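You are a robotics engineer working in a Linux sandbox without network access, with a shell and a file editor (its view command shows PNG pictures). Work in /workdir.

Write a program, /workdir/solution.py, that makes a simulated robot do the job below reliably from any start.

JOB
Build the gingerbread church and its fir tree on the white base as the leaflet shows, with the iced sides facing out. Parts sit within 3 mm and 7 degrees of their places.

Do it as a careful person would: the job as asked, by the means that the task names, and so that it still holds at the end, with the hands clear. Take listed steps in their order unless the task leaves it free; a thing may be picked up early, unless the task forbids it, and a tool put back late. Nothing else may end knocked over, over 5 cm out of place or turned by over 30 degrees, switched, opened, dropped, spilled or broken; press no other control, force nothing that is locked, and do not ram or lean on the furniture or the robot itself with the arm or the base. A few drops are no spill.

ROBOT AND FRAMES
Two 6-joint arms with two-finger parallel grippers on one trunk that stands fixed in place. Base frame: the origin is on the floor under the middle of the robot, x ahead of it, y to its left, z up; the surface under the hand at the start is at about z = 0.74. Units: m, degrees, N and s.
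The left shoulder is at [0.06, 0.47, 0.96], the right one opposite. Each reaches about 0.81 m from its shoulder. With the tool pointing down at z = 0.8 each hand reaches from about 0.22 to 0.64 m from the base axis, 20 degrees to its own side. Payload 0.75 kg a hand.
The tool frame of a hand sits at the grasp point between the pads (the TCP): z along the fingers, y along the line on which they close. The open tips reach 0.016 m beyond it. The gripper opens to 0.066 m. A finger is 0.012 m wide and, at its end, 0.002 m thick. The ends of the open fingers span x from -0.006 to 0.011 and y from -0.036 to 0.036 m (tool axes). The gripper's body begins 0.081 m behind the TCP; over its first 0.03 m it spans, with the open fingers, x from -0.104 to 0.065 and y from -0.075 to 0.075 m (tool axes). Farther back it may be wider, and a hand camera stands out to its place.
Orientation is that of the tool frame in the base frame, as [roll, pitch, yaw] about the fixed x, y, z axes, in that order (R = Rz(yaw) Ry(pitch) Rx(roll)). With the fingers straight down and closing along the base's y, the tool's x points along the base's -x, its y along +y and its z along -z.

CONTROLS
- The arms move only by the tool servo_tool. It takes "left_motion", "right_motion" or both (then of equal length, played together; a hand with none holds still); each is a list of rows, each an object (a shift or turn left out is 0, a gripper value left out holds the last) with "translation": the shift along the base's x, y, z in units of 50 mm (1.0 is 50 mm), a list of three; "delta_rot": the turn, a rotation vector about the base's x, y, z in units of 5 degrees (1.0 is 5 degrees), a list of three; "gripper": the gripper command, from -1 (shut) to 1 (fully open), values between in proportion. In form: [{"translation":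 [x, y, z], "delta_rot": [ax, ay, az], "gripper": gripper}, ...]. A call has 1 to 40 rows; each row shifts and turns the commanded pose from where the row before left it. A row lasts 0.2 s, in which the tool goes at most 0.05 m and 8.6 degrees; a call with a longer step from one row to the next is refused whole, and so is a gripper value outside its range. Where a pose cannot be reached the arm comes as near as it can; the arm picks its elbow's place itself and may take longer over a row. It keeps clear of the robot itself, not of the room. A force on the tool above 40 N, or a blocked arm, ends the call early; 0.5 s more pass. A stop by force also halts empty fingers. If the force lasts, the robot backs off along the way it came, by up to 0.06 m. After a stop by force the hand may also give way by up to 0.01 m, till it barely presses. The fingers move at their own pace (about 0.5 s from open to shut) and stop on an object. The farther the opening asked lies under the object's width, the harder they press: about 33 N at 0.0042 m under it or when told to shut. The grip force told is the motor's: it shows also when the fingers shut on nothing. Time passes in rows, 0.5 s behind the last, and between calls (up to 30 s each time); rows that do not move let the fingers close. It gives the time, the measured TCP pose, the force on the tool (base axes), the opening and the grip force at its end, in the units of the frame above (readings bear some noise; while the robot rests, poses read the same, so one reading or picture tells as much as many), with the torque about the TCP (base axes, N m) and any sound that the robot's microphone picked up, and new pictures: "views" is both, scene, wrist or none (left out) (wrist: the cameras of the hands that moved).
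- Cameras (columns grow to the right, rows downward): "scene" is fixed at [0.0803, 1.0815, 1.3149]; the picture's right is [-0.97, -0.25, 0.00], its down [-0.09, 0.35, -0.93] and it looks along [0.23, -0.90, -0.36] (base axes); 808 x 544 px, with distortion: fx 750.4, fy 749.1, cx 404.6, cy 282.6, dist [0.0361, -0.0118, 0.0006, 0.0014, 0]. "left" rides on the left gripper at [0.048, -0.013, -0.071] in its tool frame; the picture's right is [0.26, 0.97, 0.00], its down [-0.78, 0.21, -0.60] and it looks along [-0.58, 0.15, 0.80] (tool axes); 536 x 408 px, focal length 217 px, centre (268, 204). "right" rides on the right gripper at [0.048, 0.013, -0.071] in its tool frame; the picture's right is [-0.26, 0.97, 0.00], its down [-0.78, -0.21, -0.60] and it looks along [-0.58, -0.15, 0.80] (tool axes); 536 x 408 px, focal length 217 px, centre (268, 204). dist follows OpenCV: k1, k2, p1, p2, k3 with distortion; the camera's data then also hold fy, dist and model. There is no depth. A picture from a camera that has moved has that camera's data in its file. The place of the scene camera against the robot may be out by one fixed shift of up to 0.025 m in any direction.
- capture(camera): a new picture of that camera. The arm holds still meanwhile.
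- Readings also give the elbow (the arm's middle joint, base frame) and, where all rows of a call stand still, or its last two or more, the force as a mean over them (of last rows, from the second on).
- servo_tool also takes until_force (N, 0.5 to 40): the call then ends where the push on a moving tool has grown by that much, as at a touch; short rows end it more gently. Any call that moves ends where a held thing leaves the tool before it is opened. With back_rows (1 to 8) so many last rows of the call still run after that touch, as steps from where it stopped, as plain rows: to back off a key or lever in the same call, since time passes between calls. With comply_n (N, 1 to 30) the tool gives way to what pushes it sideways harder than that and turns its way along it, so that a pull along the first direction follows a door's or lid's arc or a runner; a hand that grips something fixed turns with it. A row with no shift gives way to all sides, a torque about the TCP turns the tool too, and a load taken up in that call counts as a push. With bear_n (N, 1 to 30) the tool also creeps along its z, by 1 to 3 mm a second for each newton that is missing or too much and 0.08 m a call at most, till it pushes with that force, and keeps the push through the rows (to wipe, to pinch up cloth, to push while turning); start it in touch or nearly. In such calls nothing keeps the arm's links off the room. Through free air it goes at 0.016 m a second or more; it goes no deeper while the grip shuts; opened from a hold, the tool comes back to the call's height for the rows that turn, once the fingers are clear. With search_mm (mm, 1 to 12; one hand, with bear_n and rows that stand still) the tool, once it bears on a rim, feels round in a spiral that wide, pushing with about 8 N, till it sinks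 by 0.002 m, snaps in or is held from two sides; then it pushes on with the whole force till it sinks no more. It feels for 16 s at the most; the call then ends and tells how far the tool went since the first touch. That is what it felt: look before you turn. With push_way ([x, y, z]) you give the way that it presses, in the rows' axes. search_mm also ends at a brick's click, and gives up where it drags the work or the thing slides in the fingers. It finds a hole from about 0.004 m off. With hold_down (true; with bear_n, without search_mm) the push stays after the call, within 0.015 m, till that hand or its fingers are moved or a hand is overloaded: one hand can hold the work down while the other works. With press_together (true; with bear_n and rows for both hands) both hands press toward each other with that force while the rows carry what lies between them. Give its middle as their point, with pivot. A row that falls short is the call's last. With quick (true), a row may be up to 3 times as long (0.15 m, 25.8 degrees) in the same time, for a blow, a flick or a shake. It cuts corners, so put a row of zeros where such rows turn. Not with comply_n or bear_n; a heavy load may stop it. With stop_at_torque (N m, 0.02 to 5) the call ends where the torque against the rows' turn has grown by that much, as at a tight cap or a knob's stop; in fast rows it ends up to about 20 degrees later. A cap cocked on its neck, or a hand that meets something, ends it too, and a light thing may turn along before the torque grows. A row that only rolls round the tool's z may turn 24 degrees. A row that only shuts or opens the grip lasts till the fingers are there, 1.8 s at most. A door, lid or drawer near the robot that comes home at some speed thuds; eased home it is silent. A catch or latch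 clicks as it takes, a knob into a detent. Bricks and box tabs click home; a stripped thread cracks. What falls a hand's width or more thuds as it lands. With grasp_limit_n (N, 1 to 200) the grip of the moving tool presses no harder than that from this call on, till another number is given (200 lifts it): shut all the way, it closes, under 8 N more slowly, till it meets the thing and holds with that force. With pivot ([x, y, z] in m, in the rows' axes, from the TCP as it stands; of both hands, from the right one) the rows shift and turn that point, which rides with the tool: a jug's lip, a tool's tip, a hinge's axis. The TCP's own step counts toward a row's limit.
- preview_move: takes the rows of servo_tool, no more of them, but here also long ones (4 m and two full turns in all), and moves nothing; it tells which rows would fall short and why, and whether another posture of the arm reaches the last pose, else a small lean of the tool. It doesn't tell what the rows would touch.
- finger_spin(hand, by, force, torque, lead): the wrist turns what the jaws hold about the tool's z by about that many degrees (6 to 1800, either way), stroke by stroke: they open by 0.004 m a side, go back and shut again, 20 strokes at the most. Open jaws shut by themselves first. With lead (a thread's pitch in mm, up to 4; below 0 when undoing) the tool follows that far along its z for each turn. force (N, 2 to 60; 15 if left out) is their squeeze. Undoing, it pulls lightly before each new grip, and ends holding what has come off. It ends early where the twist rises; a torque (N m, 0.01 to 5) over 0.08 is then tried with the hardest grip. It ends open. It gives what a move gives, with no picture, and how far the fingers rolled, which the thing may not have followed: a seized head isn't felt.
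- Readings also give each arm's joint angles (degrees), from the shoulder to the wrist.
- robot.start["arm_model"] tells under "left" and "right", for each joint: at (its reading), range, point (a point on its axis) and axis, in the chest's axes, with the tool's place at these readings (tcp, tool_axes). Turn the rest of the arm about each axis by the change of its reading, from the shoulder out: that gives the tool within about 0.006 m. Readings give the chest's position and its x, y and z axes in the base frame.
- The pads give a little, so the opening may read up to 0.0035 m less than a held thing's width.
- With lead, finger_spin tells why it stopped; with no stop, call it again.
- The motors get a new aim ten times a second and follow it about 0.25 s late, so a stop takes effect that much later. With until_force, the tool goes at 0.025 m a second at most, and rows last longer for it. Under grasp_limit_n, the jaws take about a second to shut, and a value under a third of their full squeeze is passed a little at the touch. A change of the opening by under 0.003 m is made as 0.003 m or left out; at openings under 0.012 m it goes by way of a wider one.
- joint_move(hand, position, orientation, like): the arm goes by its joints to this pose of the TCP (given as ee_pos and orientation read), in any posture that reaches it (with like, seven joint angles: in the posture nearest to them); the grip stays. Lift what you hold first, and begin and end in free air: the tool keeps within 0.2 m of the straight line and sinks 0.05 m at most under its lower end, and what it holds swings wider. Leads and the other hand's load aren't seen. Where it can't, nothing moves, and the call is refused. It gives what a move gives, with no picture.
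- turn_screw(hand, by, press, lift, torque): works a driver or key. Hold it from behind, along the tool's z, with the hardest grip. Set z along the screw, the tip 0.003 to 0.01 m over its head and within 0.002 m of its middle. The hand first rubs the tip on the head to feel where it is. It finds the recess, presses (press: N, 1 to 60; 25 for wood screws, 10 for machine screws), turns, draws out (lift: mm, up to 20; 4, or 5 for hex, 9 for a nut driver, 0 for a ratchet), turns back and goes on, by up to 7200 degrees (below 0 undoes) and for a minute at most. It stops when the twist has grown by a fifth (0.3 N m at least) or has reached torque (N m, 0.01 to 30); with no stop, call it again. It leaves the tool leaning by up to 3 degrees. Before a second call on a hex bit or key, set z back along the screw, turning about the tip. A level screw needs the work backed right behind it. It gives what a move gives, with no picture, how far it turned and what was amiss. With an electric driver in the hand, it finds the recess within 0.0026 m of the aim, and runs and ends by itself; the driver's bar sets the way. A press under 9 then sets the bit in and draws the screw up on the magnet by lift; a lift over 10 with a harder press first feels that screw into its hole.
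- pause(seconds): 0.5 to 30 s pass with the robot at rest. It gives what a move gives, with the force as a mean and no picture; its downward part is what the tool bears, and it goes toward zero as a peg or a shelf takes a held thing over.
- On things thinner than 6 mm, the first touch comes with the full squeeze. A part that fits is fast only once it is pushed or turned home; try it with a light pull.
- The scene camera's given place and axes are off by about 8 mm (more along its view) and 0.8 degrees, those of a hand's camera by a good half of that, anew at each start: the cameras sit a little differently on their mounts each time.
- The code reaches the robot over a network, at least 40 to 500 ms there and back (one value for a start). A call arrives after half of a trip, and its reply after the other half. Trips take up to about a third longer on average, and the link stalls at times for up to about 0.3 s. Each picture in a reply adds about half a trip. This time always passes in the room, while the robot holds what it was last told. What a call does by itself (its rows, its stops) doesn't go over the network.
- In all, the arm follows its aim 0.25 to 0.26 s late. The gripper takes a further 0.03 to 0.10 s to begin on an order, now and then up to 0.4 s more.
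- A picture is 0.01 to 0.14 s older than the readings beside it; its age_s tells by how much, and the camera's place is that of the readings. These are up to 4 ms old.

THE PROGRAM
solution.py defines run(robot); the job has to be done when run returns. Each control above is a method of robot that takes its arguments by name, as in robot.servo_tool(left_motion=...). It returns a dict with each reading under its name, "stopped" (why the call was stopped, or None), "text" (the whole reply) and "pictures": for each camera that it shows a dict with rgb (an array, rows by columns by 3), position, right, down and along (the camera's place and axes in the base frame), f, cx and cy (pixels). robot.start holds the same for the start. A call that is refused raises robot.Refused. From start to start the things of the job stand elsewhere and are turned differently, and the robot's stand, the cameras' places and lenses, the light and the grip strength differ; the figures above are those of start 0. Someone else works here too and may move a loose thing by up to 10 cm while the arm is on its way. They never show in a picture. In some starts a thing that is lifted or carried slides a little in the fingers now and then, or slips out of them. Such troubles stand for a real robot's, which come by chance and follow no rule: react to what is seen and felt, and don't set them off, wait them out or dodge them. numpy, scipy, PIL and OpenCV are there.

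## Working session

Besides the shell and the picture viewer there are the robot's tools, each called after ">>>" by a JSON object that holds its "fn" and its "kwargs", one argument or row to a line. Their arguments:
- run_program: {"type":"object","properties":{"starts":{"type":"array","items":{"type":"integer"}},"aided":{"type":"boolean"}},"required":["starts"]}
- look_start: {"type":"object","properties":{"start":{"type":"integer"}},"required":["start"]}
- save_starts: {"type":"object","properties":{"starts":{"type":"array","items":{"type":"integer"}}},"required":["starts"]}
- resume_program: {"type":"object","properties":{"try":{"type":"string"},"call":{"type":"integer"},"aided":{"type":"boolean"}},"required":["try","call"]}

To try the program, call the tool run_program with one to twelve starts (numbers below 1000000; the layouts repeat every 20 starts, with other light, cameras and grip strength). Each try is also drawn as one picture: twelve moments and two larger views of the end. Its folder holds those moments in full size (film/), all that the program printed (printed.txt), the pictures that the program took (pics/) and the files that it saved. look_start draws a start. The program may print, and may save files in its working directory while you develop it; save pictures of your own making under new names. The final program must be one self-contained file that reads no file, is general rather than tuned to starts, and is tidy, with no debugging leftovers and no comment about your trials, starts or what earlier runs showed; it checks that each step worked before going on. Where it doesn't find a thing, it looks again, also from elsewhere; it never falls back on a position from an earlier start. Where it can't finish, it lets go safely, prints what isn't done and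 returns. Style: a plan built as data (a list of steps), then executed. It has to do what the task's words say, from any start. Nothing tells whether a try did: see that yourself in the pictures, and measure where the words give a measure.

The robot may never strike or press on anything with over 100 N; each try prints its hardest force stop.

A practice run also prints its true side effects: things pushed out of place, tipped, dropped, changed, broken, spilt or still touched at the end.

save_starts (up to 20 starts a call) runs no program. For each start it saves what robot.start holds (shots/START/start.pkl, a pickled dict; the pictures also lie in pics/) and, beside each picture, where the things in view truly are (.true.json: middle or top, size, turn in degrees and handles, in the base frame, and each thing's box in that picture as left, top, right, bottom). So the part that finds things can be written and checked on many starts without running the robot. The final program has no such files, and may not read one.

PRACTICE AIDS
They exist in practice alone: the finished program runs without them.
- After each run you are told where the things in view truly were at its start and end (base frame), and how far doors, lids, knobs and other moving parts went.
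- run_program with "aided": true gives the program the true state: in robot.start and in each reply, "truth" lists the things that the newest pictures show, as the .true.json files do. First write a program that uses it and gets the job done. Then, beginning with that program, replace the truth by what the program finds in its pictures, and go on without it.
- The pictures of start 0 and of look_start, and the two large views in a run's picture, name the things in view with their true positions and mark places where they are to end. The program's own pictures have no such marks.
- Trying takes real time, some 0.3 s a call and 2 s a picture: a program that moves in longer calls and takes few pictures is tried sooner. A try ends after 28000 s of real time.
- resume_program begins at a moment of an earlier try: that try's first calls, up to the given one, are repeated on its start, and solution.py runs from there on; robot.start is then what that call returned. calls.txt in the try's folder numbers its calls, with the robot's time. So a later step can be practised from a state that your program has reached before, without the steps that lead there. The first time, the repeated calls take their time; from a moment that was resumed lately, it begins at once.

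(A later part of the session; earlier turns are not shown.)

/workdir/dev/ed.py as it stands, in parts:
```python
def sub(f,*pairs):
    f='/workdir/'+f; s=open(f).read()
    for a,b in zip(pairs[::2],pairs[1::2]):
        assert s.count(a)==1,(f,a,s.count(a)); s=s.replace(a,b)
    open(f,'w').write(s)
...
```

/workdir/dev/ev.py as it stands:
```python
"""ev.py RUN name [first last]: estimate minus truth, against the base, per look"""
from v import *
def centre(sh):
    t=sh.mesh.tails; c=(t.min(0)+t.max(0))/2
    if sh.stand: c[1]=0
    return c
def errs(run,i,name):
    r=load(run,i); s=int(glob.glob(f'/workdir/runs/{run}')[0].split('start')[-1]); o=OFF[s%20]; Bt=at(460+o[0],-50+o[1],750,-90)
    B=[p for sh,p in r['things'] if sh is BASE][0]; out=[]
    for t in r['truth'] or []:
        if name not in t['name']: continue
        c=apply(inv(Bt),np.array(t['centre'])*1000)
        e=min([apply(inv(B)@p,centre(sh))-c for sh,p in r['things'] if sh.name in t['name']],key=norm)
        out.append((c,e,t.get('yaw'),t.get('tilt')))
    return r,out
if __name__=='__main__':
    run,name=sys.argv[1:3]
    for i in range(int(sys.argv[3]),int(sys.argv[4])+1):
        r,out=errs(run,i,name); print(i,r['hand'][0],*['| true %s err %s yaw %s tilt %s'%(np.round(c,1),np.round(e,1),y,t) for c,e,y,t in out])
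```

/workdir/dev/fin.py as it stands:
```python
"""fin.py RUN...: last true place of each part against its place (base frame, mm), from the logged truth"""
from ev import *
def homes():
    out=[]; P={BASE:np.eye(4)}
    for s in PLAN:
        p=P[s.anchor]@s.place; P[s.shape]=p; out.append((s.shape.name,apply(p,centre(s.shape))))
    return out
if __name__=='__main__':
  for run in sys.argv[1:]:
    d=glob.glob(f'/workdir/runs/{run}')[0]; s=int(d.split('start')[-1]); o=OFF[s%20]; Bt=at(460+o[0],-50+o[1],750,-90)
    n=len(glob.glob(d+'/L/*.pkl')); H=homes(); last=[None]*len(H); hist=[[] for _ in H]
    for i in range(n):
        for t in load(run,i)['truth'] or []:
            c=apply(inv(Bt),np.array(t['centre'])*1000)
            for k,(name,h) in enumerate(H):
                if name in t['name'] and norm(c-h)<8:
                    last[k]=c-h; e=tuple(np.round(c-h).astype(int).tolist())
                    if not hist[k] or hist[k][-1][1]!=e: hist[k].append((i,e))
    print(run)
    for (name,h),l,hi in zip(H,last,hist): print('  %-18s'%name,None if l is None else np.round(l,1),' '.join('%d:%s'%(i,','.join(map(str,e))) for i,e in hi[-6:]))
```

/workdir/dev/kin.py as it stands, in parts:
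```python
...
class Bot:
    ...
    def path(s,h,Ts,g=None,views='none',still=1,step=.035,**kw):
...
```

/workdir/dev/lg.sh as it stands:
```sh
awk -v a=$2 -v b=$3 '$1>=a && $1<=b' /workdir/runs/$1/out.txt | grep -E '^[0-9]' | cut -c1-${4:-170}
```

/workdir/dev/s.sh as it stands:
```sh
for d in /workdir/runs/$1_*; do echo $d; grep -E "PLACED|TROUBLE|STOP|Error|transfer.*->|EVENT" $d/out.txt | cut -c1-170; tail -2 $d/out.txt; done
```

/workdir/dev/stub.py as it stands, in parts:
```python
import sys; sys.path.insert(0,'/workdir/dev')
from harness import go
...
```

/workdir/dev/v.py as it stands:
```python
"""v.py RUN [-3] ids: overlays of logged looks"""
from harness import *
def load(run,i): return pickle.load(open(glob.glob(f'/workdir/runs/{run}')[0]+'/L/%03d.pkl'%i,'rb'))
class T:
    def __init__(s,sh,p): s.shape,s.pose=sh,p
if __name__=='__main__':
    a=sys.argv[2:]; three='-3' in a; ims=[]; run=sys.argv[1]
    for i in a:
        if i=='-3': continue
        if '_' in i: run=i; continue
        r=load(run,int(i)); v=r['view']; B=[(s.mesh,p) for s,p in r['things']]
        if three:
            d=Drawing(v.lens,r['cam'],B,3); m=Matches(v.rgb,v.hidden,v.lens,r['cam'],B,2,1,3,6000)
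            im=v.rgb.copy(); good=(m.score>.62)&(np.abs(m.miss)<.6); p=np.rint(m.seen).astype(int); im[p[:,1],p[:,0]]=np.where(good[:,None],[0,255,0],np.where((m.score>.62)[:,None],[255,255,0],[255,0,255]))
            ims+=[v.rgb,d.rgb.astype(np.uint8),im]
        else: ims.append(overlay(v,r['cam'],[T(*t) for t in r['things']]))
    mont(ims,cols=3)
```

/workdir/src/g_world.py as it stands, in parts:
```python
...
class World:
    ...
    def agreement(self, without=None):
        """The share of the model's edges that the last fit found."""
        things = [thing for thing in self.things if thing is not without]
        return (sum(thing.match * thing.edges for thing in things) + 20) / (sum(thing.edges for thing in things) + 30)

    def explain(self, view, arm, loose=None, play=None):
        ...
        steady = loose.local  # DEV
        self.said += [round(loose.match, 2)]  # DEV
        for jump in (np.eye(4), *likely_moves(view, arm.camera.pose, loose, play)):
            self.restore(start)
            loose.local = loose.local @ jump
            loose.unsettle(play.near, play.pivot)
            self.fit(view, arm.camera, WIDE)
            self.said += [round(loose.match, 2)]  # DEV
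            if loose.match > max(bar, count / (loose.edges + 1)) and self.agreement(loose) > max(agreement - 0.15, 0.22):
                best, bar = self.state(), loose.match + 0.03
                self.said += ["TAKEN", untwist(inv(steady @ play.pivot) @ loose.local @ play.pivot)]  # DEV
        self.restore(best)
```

```bash
cd /workdir && grep -n -E "transfer|TROUBLE|shut|STEP" runs/024_start52/out.txt | sed -n '/STEP 8/,/STEP 10/p'; for r in runs/0{18,19,21,23,24}_*; do echo $r; grep -E "transfer.* roof|TROUBLE" $r/out.txt | cut -c1-150; done
```

```text
297:263 STEP 8 roof
298:263 transfer 5.0 roof left [ 0.  0. 18.] t10 -> left [ 0.  0. 18.] t40 at [301. 233. 750.]
302:267 shut 4.30 18.20 16.60
303:269 shut 4.66 18.20 19.20
314:280 shut 4.30 18.20 15.60
315:282 shut 4.79 18.20 18.90
326:283 TROUBLE the roof slipped out of the fingers
333:289 transfer 2.0 roof left [ 0.  0. 18.] t40
337:292 shut 4.30 18.20 15.60
338:294 shut 4.79 18.20 18.90
349:296 TROUBLE the roof slipped out of the fingers
356:302 transfer 5.0 roof left [ 0.  0. 18.] t40
360:308 shut 4.30 18.90 18.40
381:331 shut 4.30 18.60 19.20
386:334 STEP 9 roof
387:334 transfer 0.5 roof left [ 0.  0. 18.] t10
391:337 shut 4.30 17.90 15.70
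392:339 shut 4.78 17.90 15.70
415:359 STEP 10 peppermint stick
runs/018_start1
180 transfer 4.6 roof right [ 0.  0. 18.] t0 -> right [ 0.  0. 18.] t40 at [ 239. -121.  751.]
192 TROUBLE the right arm was stopped
193 transfer 4.7 roof right [ 2.  1. 18.] t12 -> right [ 0.  0. 18.] t40 at [ 239. -121.  751.]
197 TROUBLE the roof slipped out of the fingers
199 transfer 1.6 roof right [ 0.  0. 18.] t40
215 transfer 0.4 roof left [ 0.  0. 18.] t10
runs/018_start12
204 TROUBLE no arm can bring the roof to its place
204 TROUBLE no arm can bring the roof to its place
204 TROUBLE no arm can bring the roof to its place
204 TROUBLE no arm can bring the roof to its place
204 TROUBLE no arm can bring the roof to its place
204 TROUBLE no arm can bring the roof to its place
runs/019_start22
166 transfer 5.1 roof right [ 0.  0. 18.] t0 -> right [ 0.  0. 18.] t50 at [ 279. -100.  749.]
185 transfer 1.7 roof right [-0.  0. 17.] t50
195 transfer 0.5 roof left [ 0.  0. 18.] t10
203 TROUBLE the roof slipped out of the fingers
207 transfer 0.5 roof left [ 0.  0. 18.] t10
runs/019_start32
206 transfer 5.0 roof left [ 0.  0. 18.] t10 -> left [ 0.  0. 18.] t40 at [291. 232. 749.]
224 transfer 1.6 roof left [-0. -0. 19.] t40
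234 transfer 0.5 roof left [ 0.  0. 18.] t10
351 TROUBLE the left arm was stopped
353 TROUBLE the fir tree top is not where it was
400 TROUBLE no grip suits the fir tree top
414 TROUBLE the left arm was stopped
417 TROUBLE the left arm was stopped
418 TROUBLE the fir tree top slipped out of the fingers
runs/021_start23
196 transfer 1.5 roof right [ 0.  0. 18.] t30
209 transfer 0.5 roof right [ 0.  0. 18.] t10
234 TROUBLE the peppermint stick slipped out of the fingers
259 TROUBLE the peppermint stick sits 4 mm and 3 degrees off
runs/021_start33
337 TROUBLE the narrow tower wall does not go into its place
452 TROUBLE the narrow tower wall does not go into its place
564 TROUBLE the narrow tower wall does not go into its place
677 TROUBLE the narrow tower wall does not go into its place
776 TROUBLE the narrow tower wall does not go into its place
792 TROUBLE the narrow tower wall was not between the fingers
runs/023_start33
240 transfer 1.8 roof right [ 0.  0. 18.] t50
262 transfer 0.4 roof right [ 0.  0. 18.] t10
315 TROUBLE the peppermint stick sits 4 mm and 1 degrees off
338 TROUBLE the peppermint stick sits 5 mm and 1 degrees off
runs/023_start45
196 transfer 5.8 roof right [ 0.  0. 18.] t50
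224 transfer 0.4 roof right [ 0.  0. 18.] t0
297 TROUBLE the tower lid was not between the fingers
runs/024_start46
177 transfer 5.1 roof right [ 0.  0. 18.] t0 -> right [ 0.  0. 18.] t50 at [280. -98. 749.]
199 transfer 1.7 roof right [ 0. -0. 17.] t50
209 TROUBLE the roof sits 4 mm and 1 degrees off
209 transfer 2.4 roof right [ 0.  0. 18.] t50
224 transfer 0.5 roof left [ 0.  0. 18.] t10
427 TROUBLE the spire top sits 4 mm and 1 degrees off
455 TROUBLE the spire top is not where it was
470 TROUBLE the spire top is not where it was
508 TROUBLE the spire top is nowhere to be seen
533 TROUBLE the spire top is nowhere to be seen
558 TROUBLE the spire top is nowhere to be seen
runs/024_start52
128 TROUBLE the long wall sits 7 mm and 5 degrees off
263 transfer 5.0 roof left [ 0.  0. 18.] t10 -> left [ 0.  0. 18.] t40 at [301. 233. 750.]
283 TROUBLE the roof slipped out of the fingers
289 transfer 2.0 roof left [ 0.  0. 18.] t40
296 TROUBLE the roof slipped out of the fingers
302 transfer 5.0 roof left [ 0.  0. 18.] t40
334 transfer 0.5 roof left [ 0.  0. 18.] t10
394 TROUBLE the tower lid has moved
395 TROUBLE the tower lid has moved
473 TROUBLE the left arm was stopped
```

```bash
cd /workdir && bash dev/lg.sh 024_start52 263 334 170 | grep -v "seen [a-z]"
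```

```text
263 #124 l t670/1332 wide tower wall 203 0.70 1543 0.99 | 0.84 0.70 0.69 0.74
263 PLACED wide tower wall [-0.29 -0.26 -0.58 | 0.07 -0.14 0.08] [-0.3  0.4 -0.6]
263 STEP 8 roof
263 transfer 5.0 roof left [ 0.  0. 18.] t10 -> left [ 0.  0. 18.] t40 at [301. 233. 750.]
265 #125 l t690/1359 roof 2732 0.91 19163 1.00 | 0.82
266 #126 l t692/1364 roof 3648 0.80 27538 1.00 | 0.82 0.71 0.80 TAKEN [-0.19 0.25 0.00 | 0.00 -0.00 -0.09]
266 grasp [0.80 -1.06 -0.20 | 0.10 0.32 -0.19]
267 shut 4.30 18.20 16.60
269 shut 4.66 18.20 19.20
270 #127 l t700/1381 roof 3024 0.70 24879 0.98 | 0.80 0.23 0.70 TAKEN [1.29 -0.47 -3.48 | 0.24 0.03 -0.17] 0.71 0.72
271 #128 l t704/1391 roof 3321 0.76 24867 0.98 | 0.75 0.76 0.81 0.82
273 hover [-0.5  0.6  1.2] [-3.7  6.2  2.8]
274 peck 0 [ 0. -0.] [-0.00 0.25 2.71 | -0.02 0.09 -0.09] 0.50 [-6.1  8.   8.2] 19.00
275 #129 l t711/1405 roof 3325 0.78 24865 0.98 | 0.66 0.78 0.81
275 seen [-0.60 -1.08 -0.60 | 0.00 0.11 -0.11]
277 #130 l t715/1414 roof 3275 0.93 20622 1.00 | 0.79
278 #131 l t718/1418 roof 3218 0.96 16938 1.00 | 0.79
279 #132 l t720/1421 roof 3774 0.86 24798 0.99 | 0.70
279 grasp [0.15 -0.63 0.77 | -0.19 0.26 -0.30]
280 shut 4.30 18.20 15.60
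282 shut 4.79 18.20 18.90
283 STOP False stopped in row 6 (left hand): the held thing left the tool; the commanded pose is now the measured one time: 727.1
283 TROUBLE the roof slipped out of the fingers
285 #133 l t730/1443 roof 2766 0.04 19894 0.32 | 0.49 0.45
286 #134 l t734/1448 roof 1067 0.86 4293 0.99 | 0.87
287 #135 l t736/1452 wide tower wall 938 0.95 4836 0.98 | 0.85
288 #136 l t738/1455 fir tree foot 153 0.91 831 0.99 | 0.85
289 #137 l t739/1457 fir tree foot 159 0.97 848 1.00 | 0.89
289 transfer 2.0 roof left [ 0.  0. 18.] t40
290 #138 l t749/1475 roof 3175 0.91 16738 1.00 | 0.80
291 #139 l t751/1478 roof 3778 0.81 24915 1.00 | 0.70
291 grasp [-0.23 -1.13 0.52 | -0.20 0.21 -0.02]
292 shut 4.30 18.20 15.60
294 shut 4.79 18.20 18.90
295 #140 l t758/1494 roof 3038 0.90 19226 0.98 | 0.77 0.31 0.90 TAKEN [1.20 -0.23 -1.73 | 0.12 -0.49 0.14] 0.89
296 STOP True stopped in row 6 (left hand): the held thing left the tool; the commanded pose is now the measured one time: 763.1
296 TROUBLE the roof slipped out of the fingers
298 #141 l t766/1510 roof 3023 0.01 21923 0.25 | 0.46 0.42
299 #142 l t770/1515 roof 1019 0.87 3923 0.99 | 0.89
300 #143 l t772/1518 wide tower wall 398 0.93 1489 1.00 | 0.87
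301 #144 l t774/1523 fir tree foot 206 0.97 1104 1.00 | 0.88
302 #145 l t776/1526 fir tree foot 208 0.98 1111 1.00 | 0.87
302 transfer 5.0 roof left [ 0.  0. 18.] t40
303 #146 l t794/1557 roof 3772 0.60 22318 0.99 | 0.83 0.60 0.63
304 #147 l t797/1562 roof 4548 0.36 35036 0.99 | 0.65 0.27 0.36 TAKEN [-0.01 0.33 -0.03 | -0.02 -0.01 -0.11]
304 grasp [-0.60 -1.21 1.04 | 0.04 -0.06 0.41]
308 shut 4.30 18.90 18.40
309 #148 l t805/1577 roof 4258 0.38 38911 0.98 | 0.80 0.13 0.38 TAKEN [1.10 -0.28 -3.61 | -0.07 -0.27 0.20] 0.38 0.38
310 #149 l t815/1598 roof 4078 0.40 38993 0.97 | 0.67 0.40 0.41
313 #150 r t825/1618 roof 1138 0.59 6116 0.99 | 0.85 0.33 0.59 TAKEN [-1.57 0.65 2.56 | 0.03 0.05 0.11]
314 #151 l t828/1625 roof 4034 0.38 38974 0.97 | 0.62 0.26 0.38 TAKEN [0.83 -0.21 -1.71 | -0.33 0.09 -0.09] 0.38 0.39
315 #152 r t831/1633 roof 1168 0.56 6219 0.99 | 0.86 0.26 0.56 TAKEN [-1.29 0.53 2.29 | 0.22 -0.11 0.26] 0.57 0.57
316 #153 l t834/1641 roof 4047 0.41 39045 0.97 | 0.62 0.09 0.38 TAKEN [1.27 -0.58 -3.16 | -0.34 -0.14 -0.10] 0.40 0.41 TAKEN [1.32 -0.63 -3.28 | -0.27 -0.12 -0.07]
316 above [1.09 0.74 9.60 | 0.25 -0.20 0.39]
317 #154 l t838/1649 roof 4145 0.43 38994 0.97 | 0.60 0.43 0.41
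317 line [-1.82 -2.37 0.07 | -0.43 0.97 0.23] [ 17.5 -10.3  -1.3]
318 line [1.27 2.61 0.53 | -0.15 0.38 -0.25] [-11.6   7.7  -0.1]
319 line [1.42 1.58 0.24 | -0.29 0.27 0.07] [-14.    9.8   0.6]
320 line [0.05 0.29 -0.11 | -0.02 0.05 -0.20] [-13.9   9.1   0.6]
322 #155 l t844/1666 roof 3484 0.73 23323 1.00 | 0.80 0.73 0.73
323 #156 r t846/1671 roof 1390 0.69 7588 0.98 | 0.86 0.69 0.72
323 PLACED roof [-2.17 0.03 -0.11 | -0.85 0.08 0.21] [-0.2 -2.2  0. ]
323 EVENT strayed roof [-0.2 -2.1  0. ]
325 #157 l t856/1684 roof 2874 0.62 18410 0.99 | 0.85 0.62 0.63 0.63
326 #158 l t859/1690 roof 2841 0.62 18019 0.99 | 0.81 0.62 0.65 0.65
327 #159 l t863/1696 roof 3269 0.49 26777 0.98 | 0.78 0.49 0.50
327 grasp [0.13 1.02 2.11 | -0.05 0.03 0.11]
331 shut 4.30 18.60 19.20
332 #160 l t869/1711 roof 3385 0.44 29294 0.97 | 0.52 0.73 0.12 0.44 TAKEN [1.09 -0.38 -3.37 | -0.00 -0.18 0.18] 0.45 0.45
332 line [-0.15 -0.57 -0.61 | -0.35 -0.02 0.01] [-12.7  10.8  -0.7]
334 #161 l t875/1722 roof 3075 0.67 19496 0.99 | 0.83 0.67 0.67
334 PLACED roof [-0.25 -0.24 -0.23 | -0.88 0.20 0.16] [-0.1 -0.2 -0.2]
334 STEP 9 roof
334 transfer 0.5 roof left [ 0.  0. 18.] t10
```

```bash
cd /workdir && cat > /tmp/e.py <<'E'
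import sys; sys.path.insert(0,'/workdir/dev')
from ed import *
sub('src/g_world.py',
'''            if loose.match > max(bar, count / (loose.edges + 1)) and self.agreement(loose) > max(agreement - 0.15, 0.22):''',
'''            better = loose.match > bar and loose.match * loose.edges > count
            if better and self.agreement(loose) > max(agreement - 0.15, 0.22):''')
E
python /tmp/e.py && python dev/build.py /tmp/sol.py && awk 'length>120{print FILENAME": "FNR}' /tmp/sol.py; cp dev/stub.py solution.py
```

```text
2279 lines; long: [] []
```

>>> {"fn": "run_program", "kwargs": {
  "starts": [7,9],
  "aided": true
}}

```text
start 7: the program ran to its end; ended at 1052 s after 347 calls; force stops 0; side effects: none; picture: runs/026_start7/film.png
truly, at the start (base frame, m): gingerbread gable wall middle [0.53, -0.17, 0.802], turned -90.0 degrees; gingerbread gable wall middle [0.53, -0.315, 0.802], turned -90.0 degrees; gingerbread long wall middle [0.44, -0.185, 0.785], turned -90.0 degrees; gingerbread long wall middle [0.44, -0.325, 0.785], turned -90.0 degrees; gingerbread narrow tower wall middle [0.53, 0.44, 0.813], turned -90.0 degrees; gingerbread narrow tower wall middle [0.53, 0.355, 0.813], turned -90.0 degrees; gingerbread wide tower wall middle [0.53, 0.265, 0.813], turned -90.0 degrees; gingerbread wide tower wall middle [0.425, 0.425, 0.813], turned -90.0 degrees; gingerbread spire foot middle [0.425, 0.27, 0.779], turned -90.0 degrees; gingerbread spire top middle [0.425, 0.345, 0.804], turned -90.0 degrees; gingerbread fir tree foot middle [0.315, 0.31, 0.777], turned -90.0 degrees; gingerbread fir tree top middle [0.315, 0.41, 0.787], turned -90.0 degrees; gingerbread roof middle [0.3, -0.05, 0.762], turned -90.0 degrees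; gingerbread roof middle [0.3, 0.14, 0.762], turned -90.0 degrees; peppermint stick middle [0.295, -0.28, 0.763], turned -90.0 degrees; gingerbread tower lid middle [0.375, -0.183, 0.757], turned -112.0 degrees
truly, at the end (base frame, m): gingerbread gable wall middle [0.46, -0.069, 0.808], turned 0.0 degrees; gingerbread gable wall middle [0.46, 0.053, 0.808], turned 180.0 degrees; gingerbread long wall middle [0.419, -0.009, 0.791], turned -90.0 degrees; gingerbread narrow tower wall middle [0.46, 0.123, 0.819], turned -180.0 degrees; gingerbread wide tower wall middle [0.434, 0.1, 0.819], turned -90.0 degrees; gingerbread wide tower wall middle [0.486, 0.099, 0.82], turned 90.0 degrees; gingerbread spire foot middle [0.461, 0.099, 0.912], turned -179.0 degrees; gingerbread spire top middle [0.46, 0.099, 0.946], turned 91.0 degrees; gingerbread fir tree foot middle [0.415, 0.162, 0.783], turned -179.0 degrees; gingerbread fir tree top middle [0.414, 0.161, 0.805], turned 91.0 degrees; gingerbread roof middle [0.495, -0.007, 0.85], turned -90.0 degrees; gingerbread roof middle [0.425, -0.008, 0.85], turned 90.0 degrees; peppermint stick middle [0.46, -0.007, 0.867], turned 90.0 degrees; gingerbread tower lid middle [0.461, 0.099, 0.884], turned 90.0 degrees

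start 9: the program ran to its end; ended at 1044 s after 297 calls; force stops 0; side effects: none; picture: runs/026_start9/film.png
truly, at the start (base frame, m): gingerbread gable wall middle [0.53, -0.27, 0.802], turned -90.0 degrees; gingerbread gable wall middle [0.53, -0.415, 0.802], turned -90.0 degrees; gingerbread long wall middle [0.44, -0.285, 0.785], turned -90.0 degrees; gingerbread long wall middle [0.44, -0.425, 0.785], turned -90.0 degrees; gingerbread narrow tower wall middle [0.53, 0.34, 0.813], turned -90.0 degrees; gingerbread narrow tower wall middle [0.53, 0.255, 0.813], turned -90.0 degrees; gingerbread wide tower wall middle [0.53, 0.165, 0.813], turned -90.0 degrees; gingerbread wide tower wall middle [0.425, 0.325, 0.813], turned -90.0 degrees; gingerbread spire foot middle [0.425, 0.17, 0.779], turned -90.0 degrees; gingerbread spire top middle [0.425, 0.245, 0.804], turned -90.0 degrees; gingerbread fir tree foot middle [0.315, 0.21, 0.777], turned -90.0 degrees; gingerbread fir tree top middle [0.315, 0.31, 0.787], turned -90.0 degrees; gingerbread roof middle [0.3, -0.15, 0.762], turned -90.0 degrees; gingerbread roof middle [0.3, 0.04, 0.762], turned -90.0 degrees; peppermint stick middle [0.295, -0.38, 0.763], turned -90.0 degrees; gingerbread tower lid middle [0.362, -0.347, 0.757], turned -69.0 degrees
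truly, at the end (base frame, m): gingerbread gable wall middle [0.46, -0.17, 0.808], turned 0.0 degrees; gingerbread gable wall middle [0.461, -0.047, 0.808], turned -180.0 degrees; gingerbread long wall middle [0.42, -0.108, 0.791], turned -90.0 degrees; gingerbread narrow tower wall middle [0.461, -0.026, 0.82], turned 0.0 degrees; gingerbread narrow tower wall middle [0.46, 0.023, 0.819], turned -180.0 degrees; gingerbread wide tower wall middle [0.434, 0.0, 0.819], turned -90.0 degrees; gingerbread wide tower wall middle [0.489, 0.0, 0.82], turned 90.0 degrees; gingerbread spire foot middle [0.425, 0.17, 0.779], turned -90.0 degrees; gingerbread spire top middle [0.425, 0.245, 0.804], turned -90.0 degrees; gingerbread fir tree foot middle [0.315, 0.21, 0.777], turned -90.0 degrees; gingerbread fir tree top middle [0.315, 0.31, 0.787], turned -90.0 degrees; gingerbread roof middle [0.496, -0.11, 0.85], turned 90.0 degrees; gingerbread roof middle [0.426, -0.11, 0.85], turned 90.0 degrees; peppermint stick middle [0.461, -0.108, 0.867], turned 90.0 degrees; gingerbread tower lid middle [0.47, -0.004, 0.884], turned -180.0 degrees
Stopped: the tower lid cannot be brought to its place by either arm. Not in place: tower lid, fir tree foot, spire foot, fir tree top, spire top
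```

```bash
cd /workdir; bash dev/s.sh 025; python dev/fin.py 025_start7 025_start9
```

```text
/workdir/runs/025_*grep: /workdir/runs/025_*/out.txt: No such file or directory
tail: cannot open '/workdir/runs/025_*/out.txt' for reading: No such file or directory
Traceback (most recent call last):
  File "/workdir/dev/fin.py", line 10, in <module>
    d=glob.glob(f'/workdir/runs/{run}')[0]; s=int(d.split('start')[-1]); o=OFF[s%20]; Bt=at(460+o[0],-50+o[1],750,-90)
      ~~~~~~~~~~~~~~~~~~~~~~~~~~~~~~~~~^^^
IndexError: list index out of range
```

```bash
cd /workdir && bash dev/s.sh 026; python dev/fin.py 026_start7 026_start9
```

```text
/workdir/runs/026_start7
29 PLACED gable wall [-0.21 0.53 -0.78 | 0.27 0.46 -0.06] [-0.2 -0.3 -0.8]
46 PLACED gable wall [-0.03 0.07 -0.65 | 0.09 0.20 -0.02] [ 0.2 -0.  -0.7]
71 PLACED long wall [0.26 1.57 0.27 | 1.19 0.01 0.04] [-0.8  0.3  0.3]
94 PLACED long wall [0.40 0.25 -0.23 | 0.47 -0.24 0.04] [-0.  -0.3 -0.2]
114 PLACED narrow tower wall [0.45 0.55 -0.32 | 0.47 0.08 0.00] [ 0.5  0.  -0.3]
133 PLACED narrow tower wall [-0.06 -0.68 0.45 | -0.09 0.06 -0.20] [-0.   0.6  0.5]
150 PLACED wide tower wall [-0.50 -0.33 -0.73 | 0.09 -0.18 -0.37] [ 0.4 -0.7 -0.7]
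169 PLACED wide tower wall [0.03 0.53 -0.70 | 0.23 -0.13 -0.02] [ 0.3  0.1 -0.7]
193 PLACED roof [1.01 0.39 -0.41 | -0.69 -0.03 0.01] [-0.7  1.  -0. ]
211 PLACED roof [0.57 0.07 0.04 | -0.34 0.13 0.01] [ 0.1 -0.6  0.1]
225 PLACED peppermint stick [0.78 0.21 -0.13 | -0.03 0.08 0.06] [-0.2  0.8 -0.1]
225 transfer 6.2 tower lid right [ 0.  0. 12.] t0 -> left [ 0.  0. 12.] t10 at [289.  -6. 750.]
258 PLACED tower lid [-0.28 0.08 -0.00 | 0.04 0.49 -0.12] [ 0.1  0.2 -0. ]
277 PLACED fir tree foot [-0.58 -0.49 -0.55 | 0.01 -0.20 0.07] [ 0.7  0.5 -0.6]
302 PLACED spire foot [-0.01 -0.00 -0.18 | -0.32 -0.63 0.07] [-0.   0.2 -0.3]
322 PLACED fir tree top [-0.04 0.11 0.04 | -0.03 -0.67 0.06] [-0.4 -0.2 -0.3]
342 PLACED spire top [-1.15 -0.87 -0.18 | -0.58 0.28 1.13] [ 0.2 -0.3 -0.2]
346 #144 r t1047/2206 gable wall 763 0.83 5563 0.89 | 0.85
346 over base 7807 0.96 0.79 roof 6556 0.97 0.94 peppermint stick 969 1.00 0.65 roof 2617 0.91 0.61 fir tree top 173 0.98 0.92 fir tree foot 198 0.99 0.88 tower lid 330 0.99 0.56 spire foot 0 0.00 0.00 spire top 0 0.00 0.00 wide tower wall 258 0.99 0.97 long wall 26 0.96 0.00 wide tower wall 285 1.00 1.00 narrow tower wall 19 0.95 0.00 long wall 0 0.00 0.00 narrow tower wall 936 0.98 0.85 gable wall 5563 0.89 0.83 gable wall 50 0.98 1.00
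/workdir/runs/026_start9
36 PLACED gable wall [-1.04 0.38 -0.49 | 0.52 1.04 0.23] [ 0.1  0.1 -0.5]
52 PLACED gable wall [0.28 0.77 0.12 | 0.31 -0.19 -0.07] [0.1 0.5 0.1]
68 PLACED long wall [1.23 -0.06 -0.03 | 0.30 -1.13 -0.13] [ 0.2  0.5 -0. ]
87 PLACED long wall [0.65 0.82 -0.97 | 0.71 -0.58 -0.07] [ 0.4 -0.3 -1. ]
106 PLACED narrow tower wall [-0.82 0.19 -0.47 | 0.30 0.33 0.25] [-0.5 -0.1 -0.5]
125 PLACED narrow tower wall [0.32 0.01 -0.04 | -0.06 -0.11 -0.18] [-0.2 -0.1 -0. ]
148 PLACED wide tower wall [-1.06 -0.35 0.02 | -0.09 0.24 0.37] [ 0.3 -0.8  0. ]
166 PLACED wide tower wall [-0.44 0.28 -0.25 | 0.11 0.37 0.37] [ 0.2  0.  -0.3]
182 PLACED roof [0.52 0.03 0.27 | -0.81 0.01 -0.09] [-0.   0.5  0.3]
201 PLACED roof [-0.94 -0.69 -0.20 | 0.42 0.11 -0.14] [ 0.8 -0.9  0.3]
216 PLACED peppermint stick [-0.64 0.17 -0.25 | -0.02 0.04 -0.25] [ 0.2  0.6 -0.2]
247 STOP True None time: 774.5
247 TROUBLE the right arm was stopped
262 TROUBLE the tower lid was not between the fingers
278 TROUBLE the tower lid cannot be brought to its place by either arm
284 TROUBLE the tower lid cannot be brought to its place by either arm
290 TROUBLE the tower lid cannot be brought to its place by either arm
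296 TROUBLE the tower lid cannot be brought to its place by either arm
296 seen tower lid [471.7   1.2 875.6] [-0.  0.  1.] 1128 0.82 1127 0.81
296 TROUBLE the tower lid cannot be brought to its place by either arm
026_start7
  gable wall         [0. 0. 0.] 18:0,0,0
  gable wall         [0. 0. 0.] 25:0,0,0
  long wall          [0. 0. 0.] 33:0,-1,0 34:0,0,0
  long wall          [1. 0. 0.] 41:0,-1,0 42:0,0,0 64:1,0,0
  narrow tower wall  [ 0.   0.  -0.5] 48:1,1,0 49:0,1,0 64:0,0,0 139:1,0,0 141:0,0,0
  narrow tower wall  [ 0.   0.  -0.5] 57:0,0,0
  wide tower wall    [1.  0.  0.5] 64:0,1,0 65:1,0,0
  wide tower wall    [ 0.   0.  -0.5] 71:0,-1,0 72:0,0,0
  roof               [-1.  -0.3 -0.2] 78:0,0,1 79:0,0,0 80:-1,0,0
  roof               [ 0.   0.3 -0.2] 87:-1,0,4 88:0,0,3 89:0,0,0
  peppermint stick   [-1.   0.   0.2] 95:0,0,7 96:-1,0,0
  tower lid          [1.  1.  0.2] 108:0,0,-1 109:-1,1,0 110:0,0,-1 124:0,1,-1 139:1,1,-1 140:1,1,0
  fir tree foot      [ 0.   0.  -0.5] 116:0,0,0
  spire foot         [ 1.   1.  -0.2] 123:0,1,0 124:0,1,1 125:0,0,0 139:1,0,0 140:1,1,0
  fir tree top       [ 1. -1.  0.] 132:0,0,0 133:0,-1,0 139:1,-1,0
  spire top          [1.  0.  0.5] 139:1,0,0 140:1,1,2 141:1,0,0
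026_start9
  gable wall         [0. 1. 0.] 22:0,0,0 30:0,1,0 44:-2,1,0 45:0,1,0
  gable wall         [1. 0. 0.] 29:0,1,0 93:0,0,0 115:1,0,0
  long wall          [0. 1. 0.] 37:-1,1,1 38:0,0,0 112:-1,1,0 115:0,1,0
  long wall          [0. 1. 0.] 45:0,1,0 46:0,0,0 115:0,1,0
  narrow tower wall  [3.  1.  0.5] 108:1,1,0 109:1,0,0 111:0,3,0 112:1,1,0 114:2,1,0 115:3,1,0
  narrow tower wall  [ 0.   0.  -0.5] 59:0,0,0 108:-1,0,0 110:0,0,0 111:-2,0,0 112:-1,0,0 115:0,0,0
  wide tower wall    [0.  3.  0.5] 108:0,1,0 110:0,0,0 111:-1,4,-2 112:-1,1,0 114:0,2,0 115:0,3,0
  wide tower wall    [ 0.   0.  -0.5] 78:0,-1,0 79:0,0,0
  roof               [ 2.   0.7 -0.2] 85:0,1,2 86:0,1,0 93:0,0,0 111:-1,0,0 115:2,1,0
  roof               [ 2.   1.3 -0.2] 92:-1,0,3 93:1,0,0 115:2,1,0
  peppermint stick   [0.  1.  0.2] 100:0,2,6 101:-1,0,0 115:0,1,0
  tower lid          [2.  7.  0.2] 108:0,5,1 109:0,5,2 110:1,3,2 112:1,6,0 114:2,7,0
  fir tree foot      None 
  spire foot         None 
  fir tree top       None 
  spire top          None 
```

```bash
cd /workdir && bash dev/lg.sh 026_start9 216 284 170 | grep -v "seen [a-z]"; python dev/v.py 026_start9 104 105 107 108 109 110 111 112 113
```

```text
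216 #101 r t692/1418 peppermint stick 439 0.64 3535 0.91 | 0.74 0.64 0.63
216 PLACED peppermint stick [-0.64 0.17 -0.25 | -0.02 0.04 -0.25] [ 0.2  0.6 -0.2]
216 STEP 11 tower lid
216 transfer 2.5 tower lid right [ 0.  0. 12.] t30
217 #102 r t698/1427 tower lid 913 0.37 10972 0.88 | 0.71 0.37 0.34 0.01
218 #103 r t702/1436 tower lid 1073 0.00 17832 0.84 | 0.50 0.45 0.00 0.00 0.07 0.02
218 grasp [3.45 -1.57 3.10 | 0.27 -0.28 -0.11]
221 shut 5.50 60.80 23.50
222 #104 r t711/1455 tower lid 1103 0.00 17876 0.78 | 0.62 0.00 0.00 0.11 0.00
223 #105 r t722/1478 tower lid 1131 0.01 17899 0.80 | 0.76 0.01 0.00 0.22 0.00
226 #106 l t732/1499 tower lid 375 0.61 3936 0.95 | 0.86 0.00 0.61 TAKEN [3.10 -0.09 2.69 | -1.56 -0.14 -2.73] 0.58 0.56
227 #107 r t737/1509 tower lid 1152 0.03 17819 0.92 | 0.82 0.03 0.07
227 above [-1.79 -4.41 14.58 | 0.04 2.99 1.96]
228 hover [ 0.9 -0.8 -2.3] [11.1 16.6 -1.9]
229 hover [ 0.  -0.4 -0.4] [10.4 16.8 -0.8]
230 peck 0 [ 0. -0.] [-0.09 0.80 4.70 | 0.09 -0.15 0.03] 3.50 [0.1 0.7 3.3] 23.90
231 peck 0 [ 0. -0.] [0.05 1.15 2.77 | 0.19 -0.16 0.13] 1.20 [-0.9 -2.2  2.6] 23.80
232 peck 0 [ 0. -0.] [0.30 0.53 1.70 | 0.09 -0.24 0.18] -0.73 [0.3 2.6 3.6] 22.90
233 peck 0 [ 0. -0.] [0.20 -0.45 0.87 | -0.20 -0.14 0.24] -2.50 [-1.4 -1.8  4. ] 23.30
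234 peck 0 [ 0. -0.] [0.20 -0.75 0.57 | -0.20 -0.14 0.24] -4.00 [-3.3 -3.5  4.1] 23.60
235 peck 0 [ 0. -0.] [0.42 -2.01 0.33 | -0.40 -0.13 0.34] -5.50 [-2.9 -2.3  5.4] 23.60
236 #108 l t749/1540 tower lid 309 0.56 3310 0.95 | 0.86 0.56 0.52 0.53
236 seen [0.03 -2.24 0.36 | -0.56 0.32 0.46]
237 #109 r t753/1554 tower lid 1205 0.04 17898 0.91 | 0.71 0.04 0.04 0.08
237 line [0.37 -1.38 0.25 | -0.36 -0.08 0.03] [ 2.3  4.1 -3.5]
238 line [1.58 0.58 1.61 | -0.17 -0.28 -0.17] [ 5.5  6.4 -3.8]
239 line [0.88 0.74 0.55 | 0.03 -0.20 -0.02] [ 8.3 14.  -1.1]
240 line [-1.05 0.11 -0.04 | -0.06 0.08 0.24] [5.2 8.8 4.2]
241 #110 r t760/1575 tower lid 1272 0.28 20658 0.86 | 0.73 0.04 0.28 TAKEN [0.51 -0.43 -9.64 | -3.87 3.83 1.54] 0.27 0.01
241 line [-2.04 4.00 9.20 | -3.40 2.89 -3.43] [ -8.4 -13.3  -0.7]
242 line [-2.03 -5.28 11.04 | -0.73 -0.69 -0.76] [ 8.6 11.2  4. ]
243 line [-0.95 -6.52 9.90 | -1.03 -0.31 0.26] [ -6.8 -10.7  11.8]
244 line [0.06 -4.39 9.27 | -0.93 -0.13 0.47] [-3.6 -5.6 12.8]
245 #111 r t769/1605 tower lid 1326 0.09 21045 0.90 | 0.78 0.09 0.25 0.05
245 line [0.79 -3.56 8.51 | -1.04 -0.34 0.45] [ 3.6  4.2 17.6]
246 line [3.09 0.83 6.64 | -0.73 -0.17 0.47] [-2.6 -2.  16.5]
247 STOP True None time: 774.5
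247 TROUBLE the right arm was stopped
248 #112 r t777/1626 tower lid 1162 0.01 21251 0.87 | 0.58
248 transfer 2.8 tower lid left [ 0.  0. 12.] t30
250 #113 l t793/1647 tower lid 1066 0.43 14408 0.94 | 0.91 0.43 0.40 0.32
251 #114 l t797/1656 tower lid 1518 0.47 24724 0.91 | 0.89 0.02 0.47 TAKEN [-1.63 -0.46 2.28 | -2.24 -1.81 0.63] 0.46 0.45
251 grasp [-1.27 1.03 1.74 | -2.13 1.86 -0.61]
255 shut 5.50 53.60 2.50
257 shut 7.15 50.90 0.10
259 shut 8.80 49.00 0.10
261 shut 10.45 47.90 0.10
262 TROUBLE the tower lid was not between the fingers
263 #115 l t820/1720 tower lid 1000 0.01 13437 0.86 | 0.55
265 #116 r t831/1738 roof 2259 0.84 13559 0.99 | 0.69
267 #117 l t841/1754 wide tower wall 246 0.00 1893 0.92 | 0.50 0.46
268 #118 l t844/1761 narrow tower wall 614 0.46 2658 0.86 | 0.75
269 #119 l t847/1766 wide tower wall 945 0.76 4980 0.93 | 0.79
270 #120 r t868/1810 gable wall 149 0.65 720 0.84 | 0.78
271 #121 l t872/1816 narrow tower wall 583 0.68 3029 0.84 | 0.63
272 #122 l t874/1821 spire foot 164 0.77 560 1.00 | 0.89
273 #123 l t876/1824 spire foot 160 0.76 556 1.00 | 0.88
274 #124 r t907/1891 peppermint stick 264 0.29 2049 0.92 | 0.62
275 #125 l t909/1895 narrow tower wall 537 0.63 3055 0.82 | 0.71
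276 #126 l t911/1898 narrow tower wall 534 0.64 3033 0.82 | 0.71
278 #127 l t918/1908 wide tower wall 852 0.79 4918 0.97 | 0.82
278 TROUBLE the tower lid cannot be brought to its place by either arm
280 #128 r t943/1956 roof 2356 0.83 14078 0.99 | 0.74
282 #129 l t952/1968 narrow tower wall 499 0.45 2301 0.81 | 0.58
283 #130 l t955/1973 narrow tower wall 638 0.58 3564 0.87 | 0.67
284 #131 l t957/1976 wide tower wall 934 0.71 5235 0.94 | 0.82
284 TROUBLE the tower lid cannot be brought to its place by either arm
```

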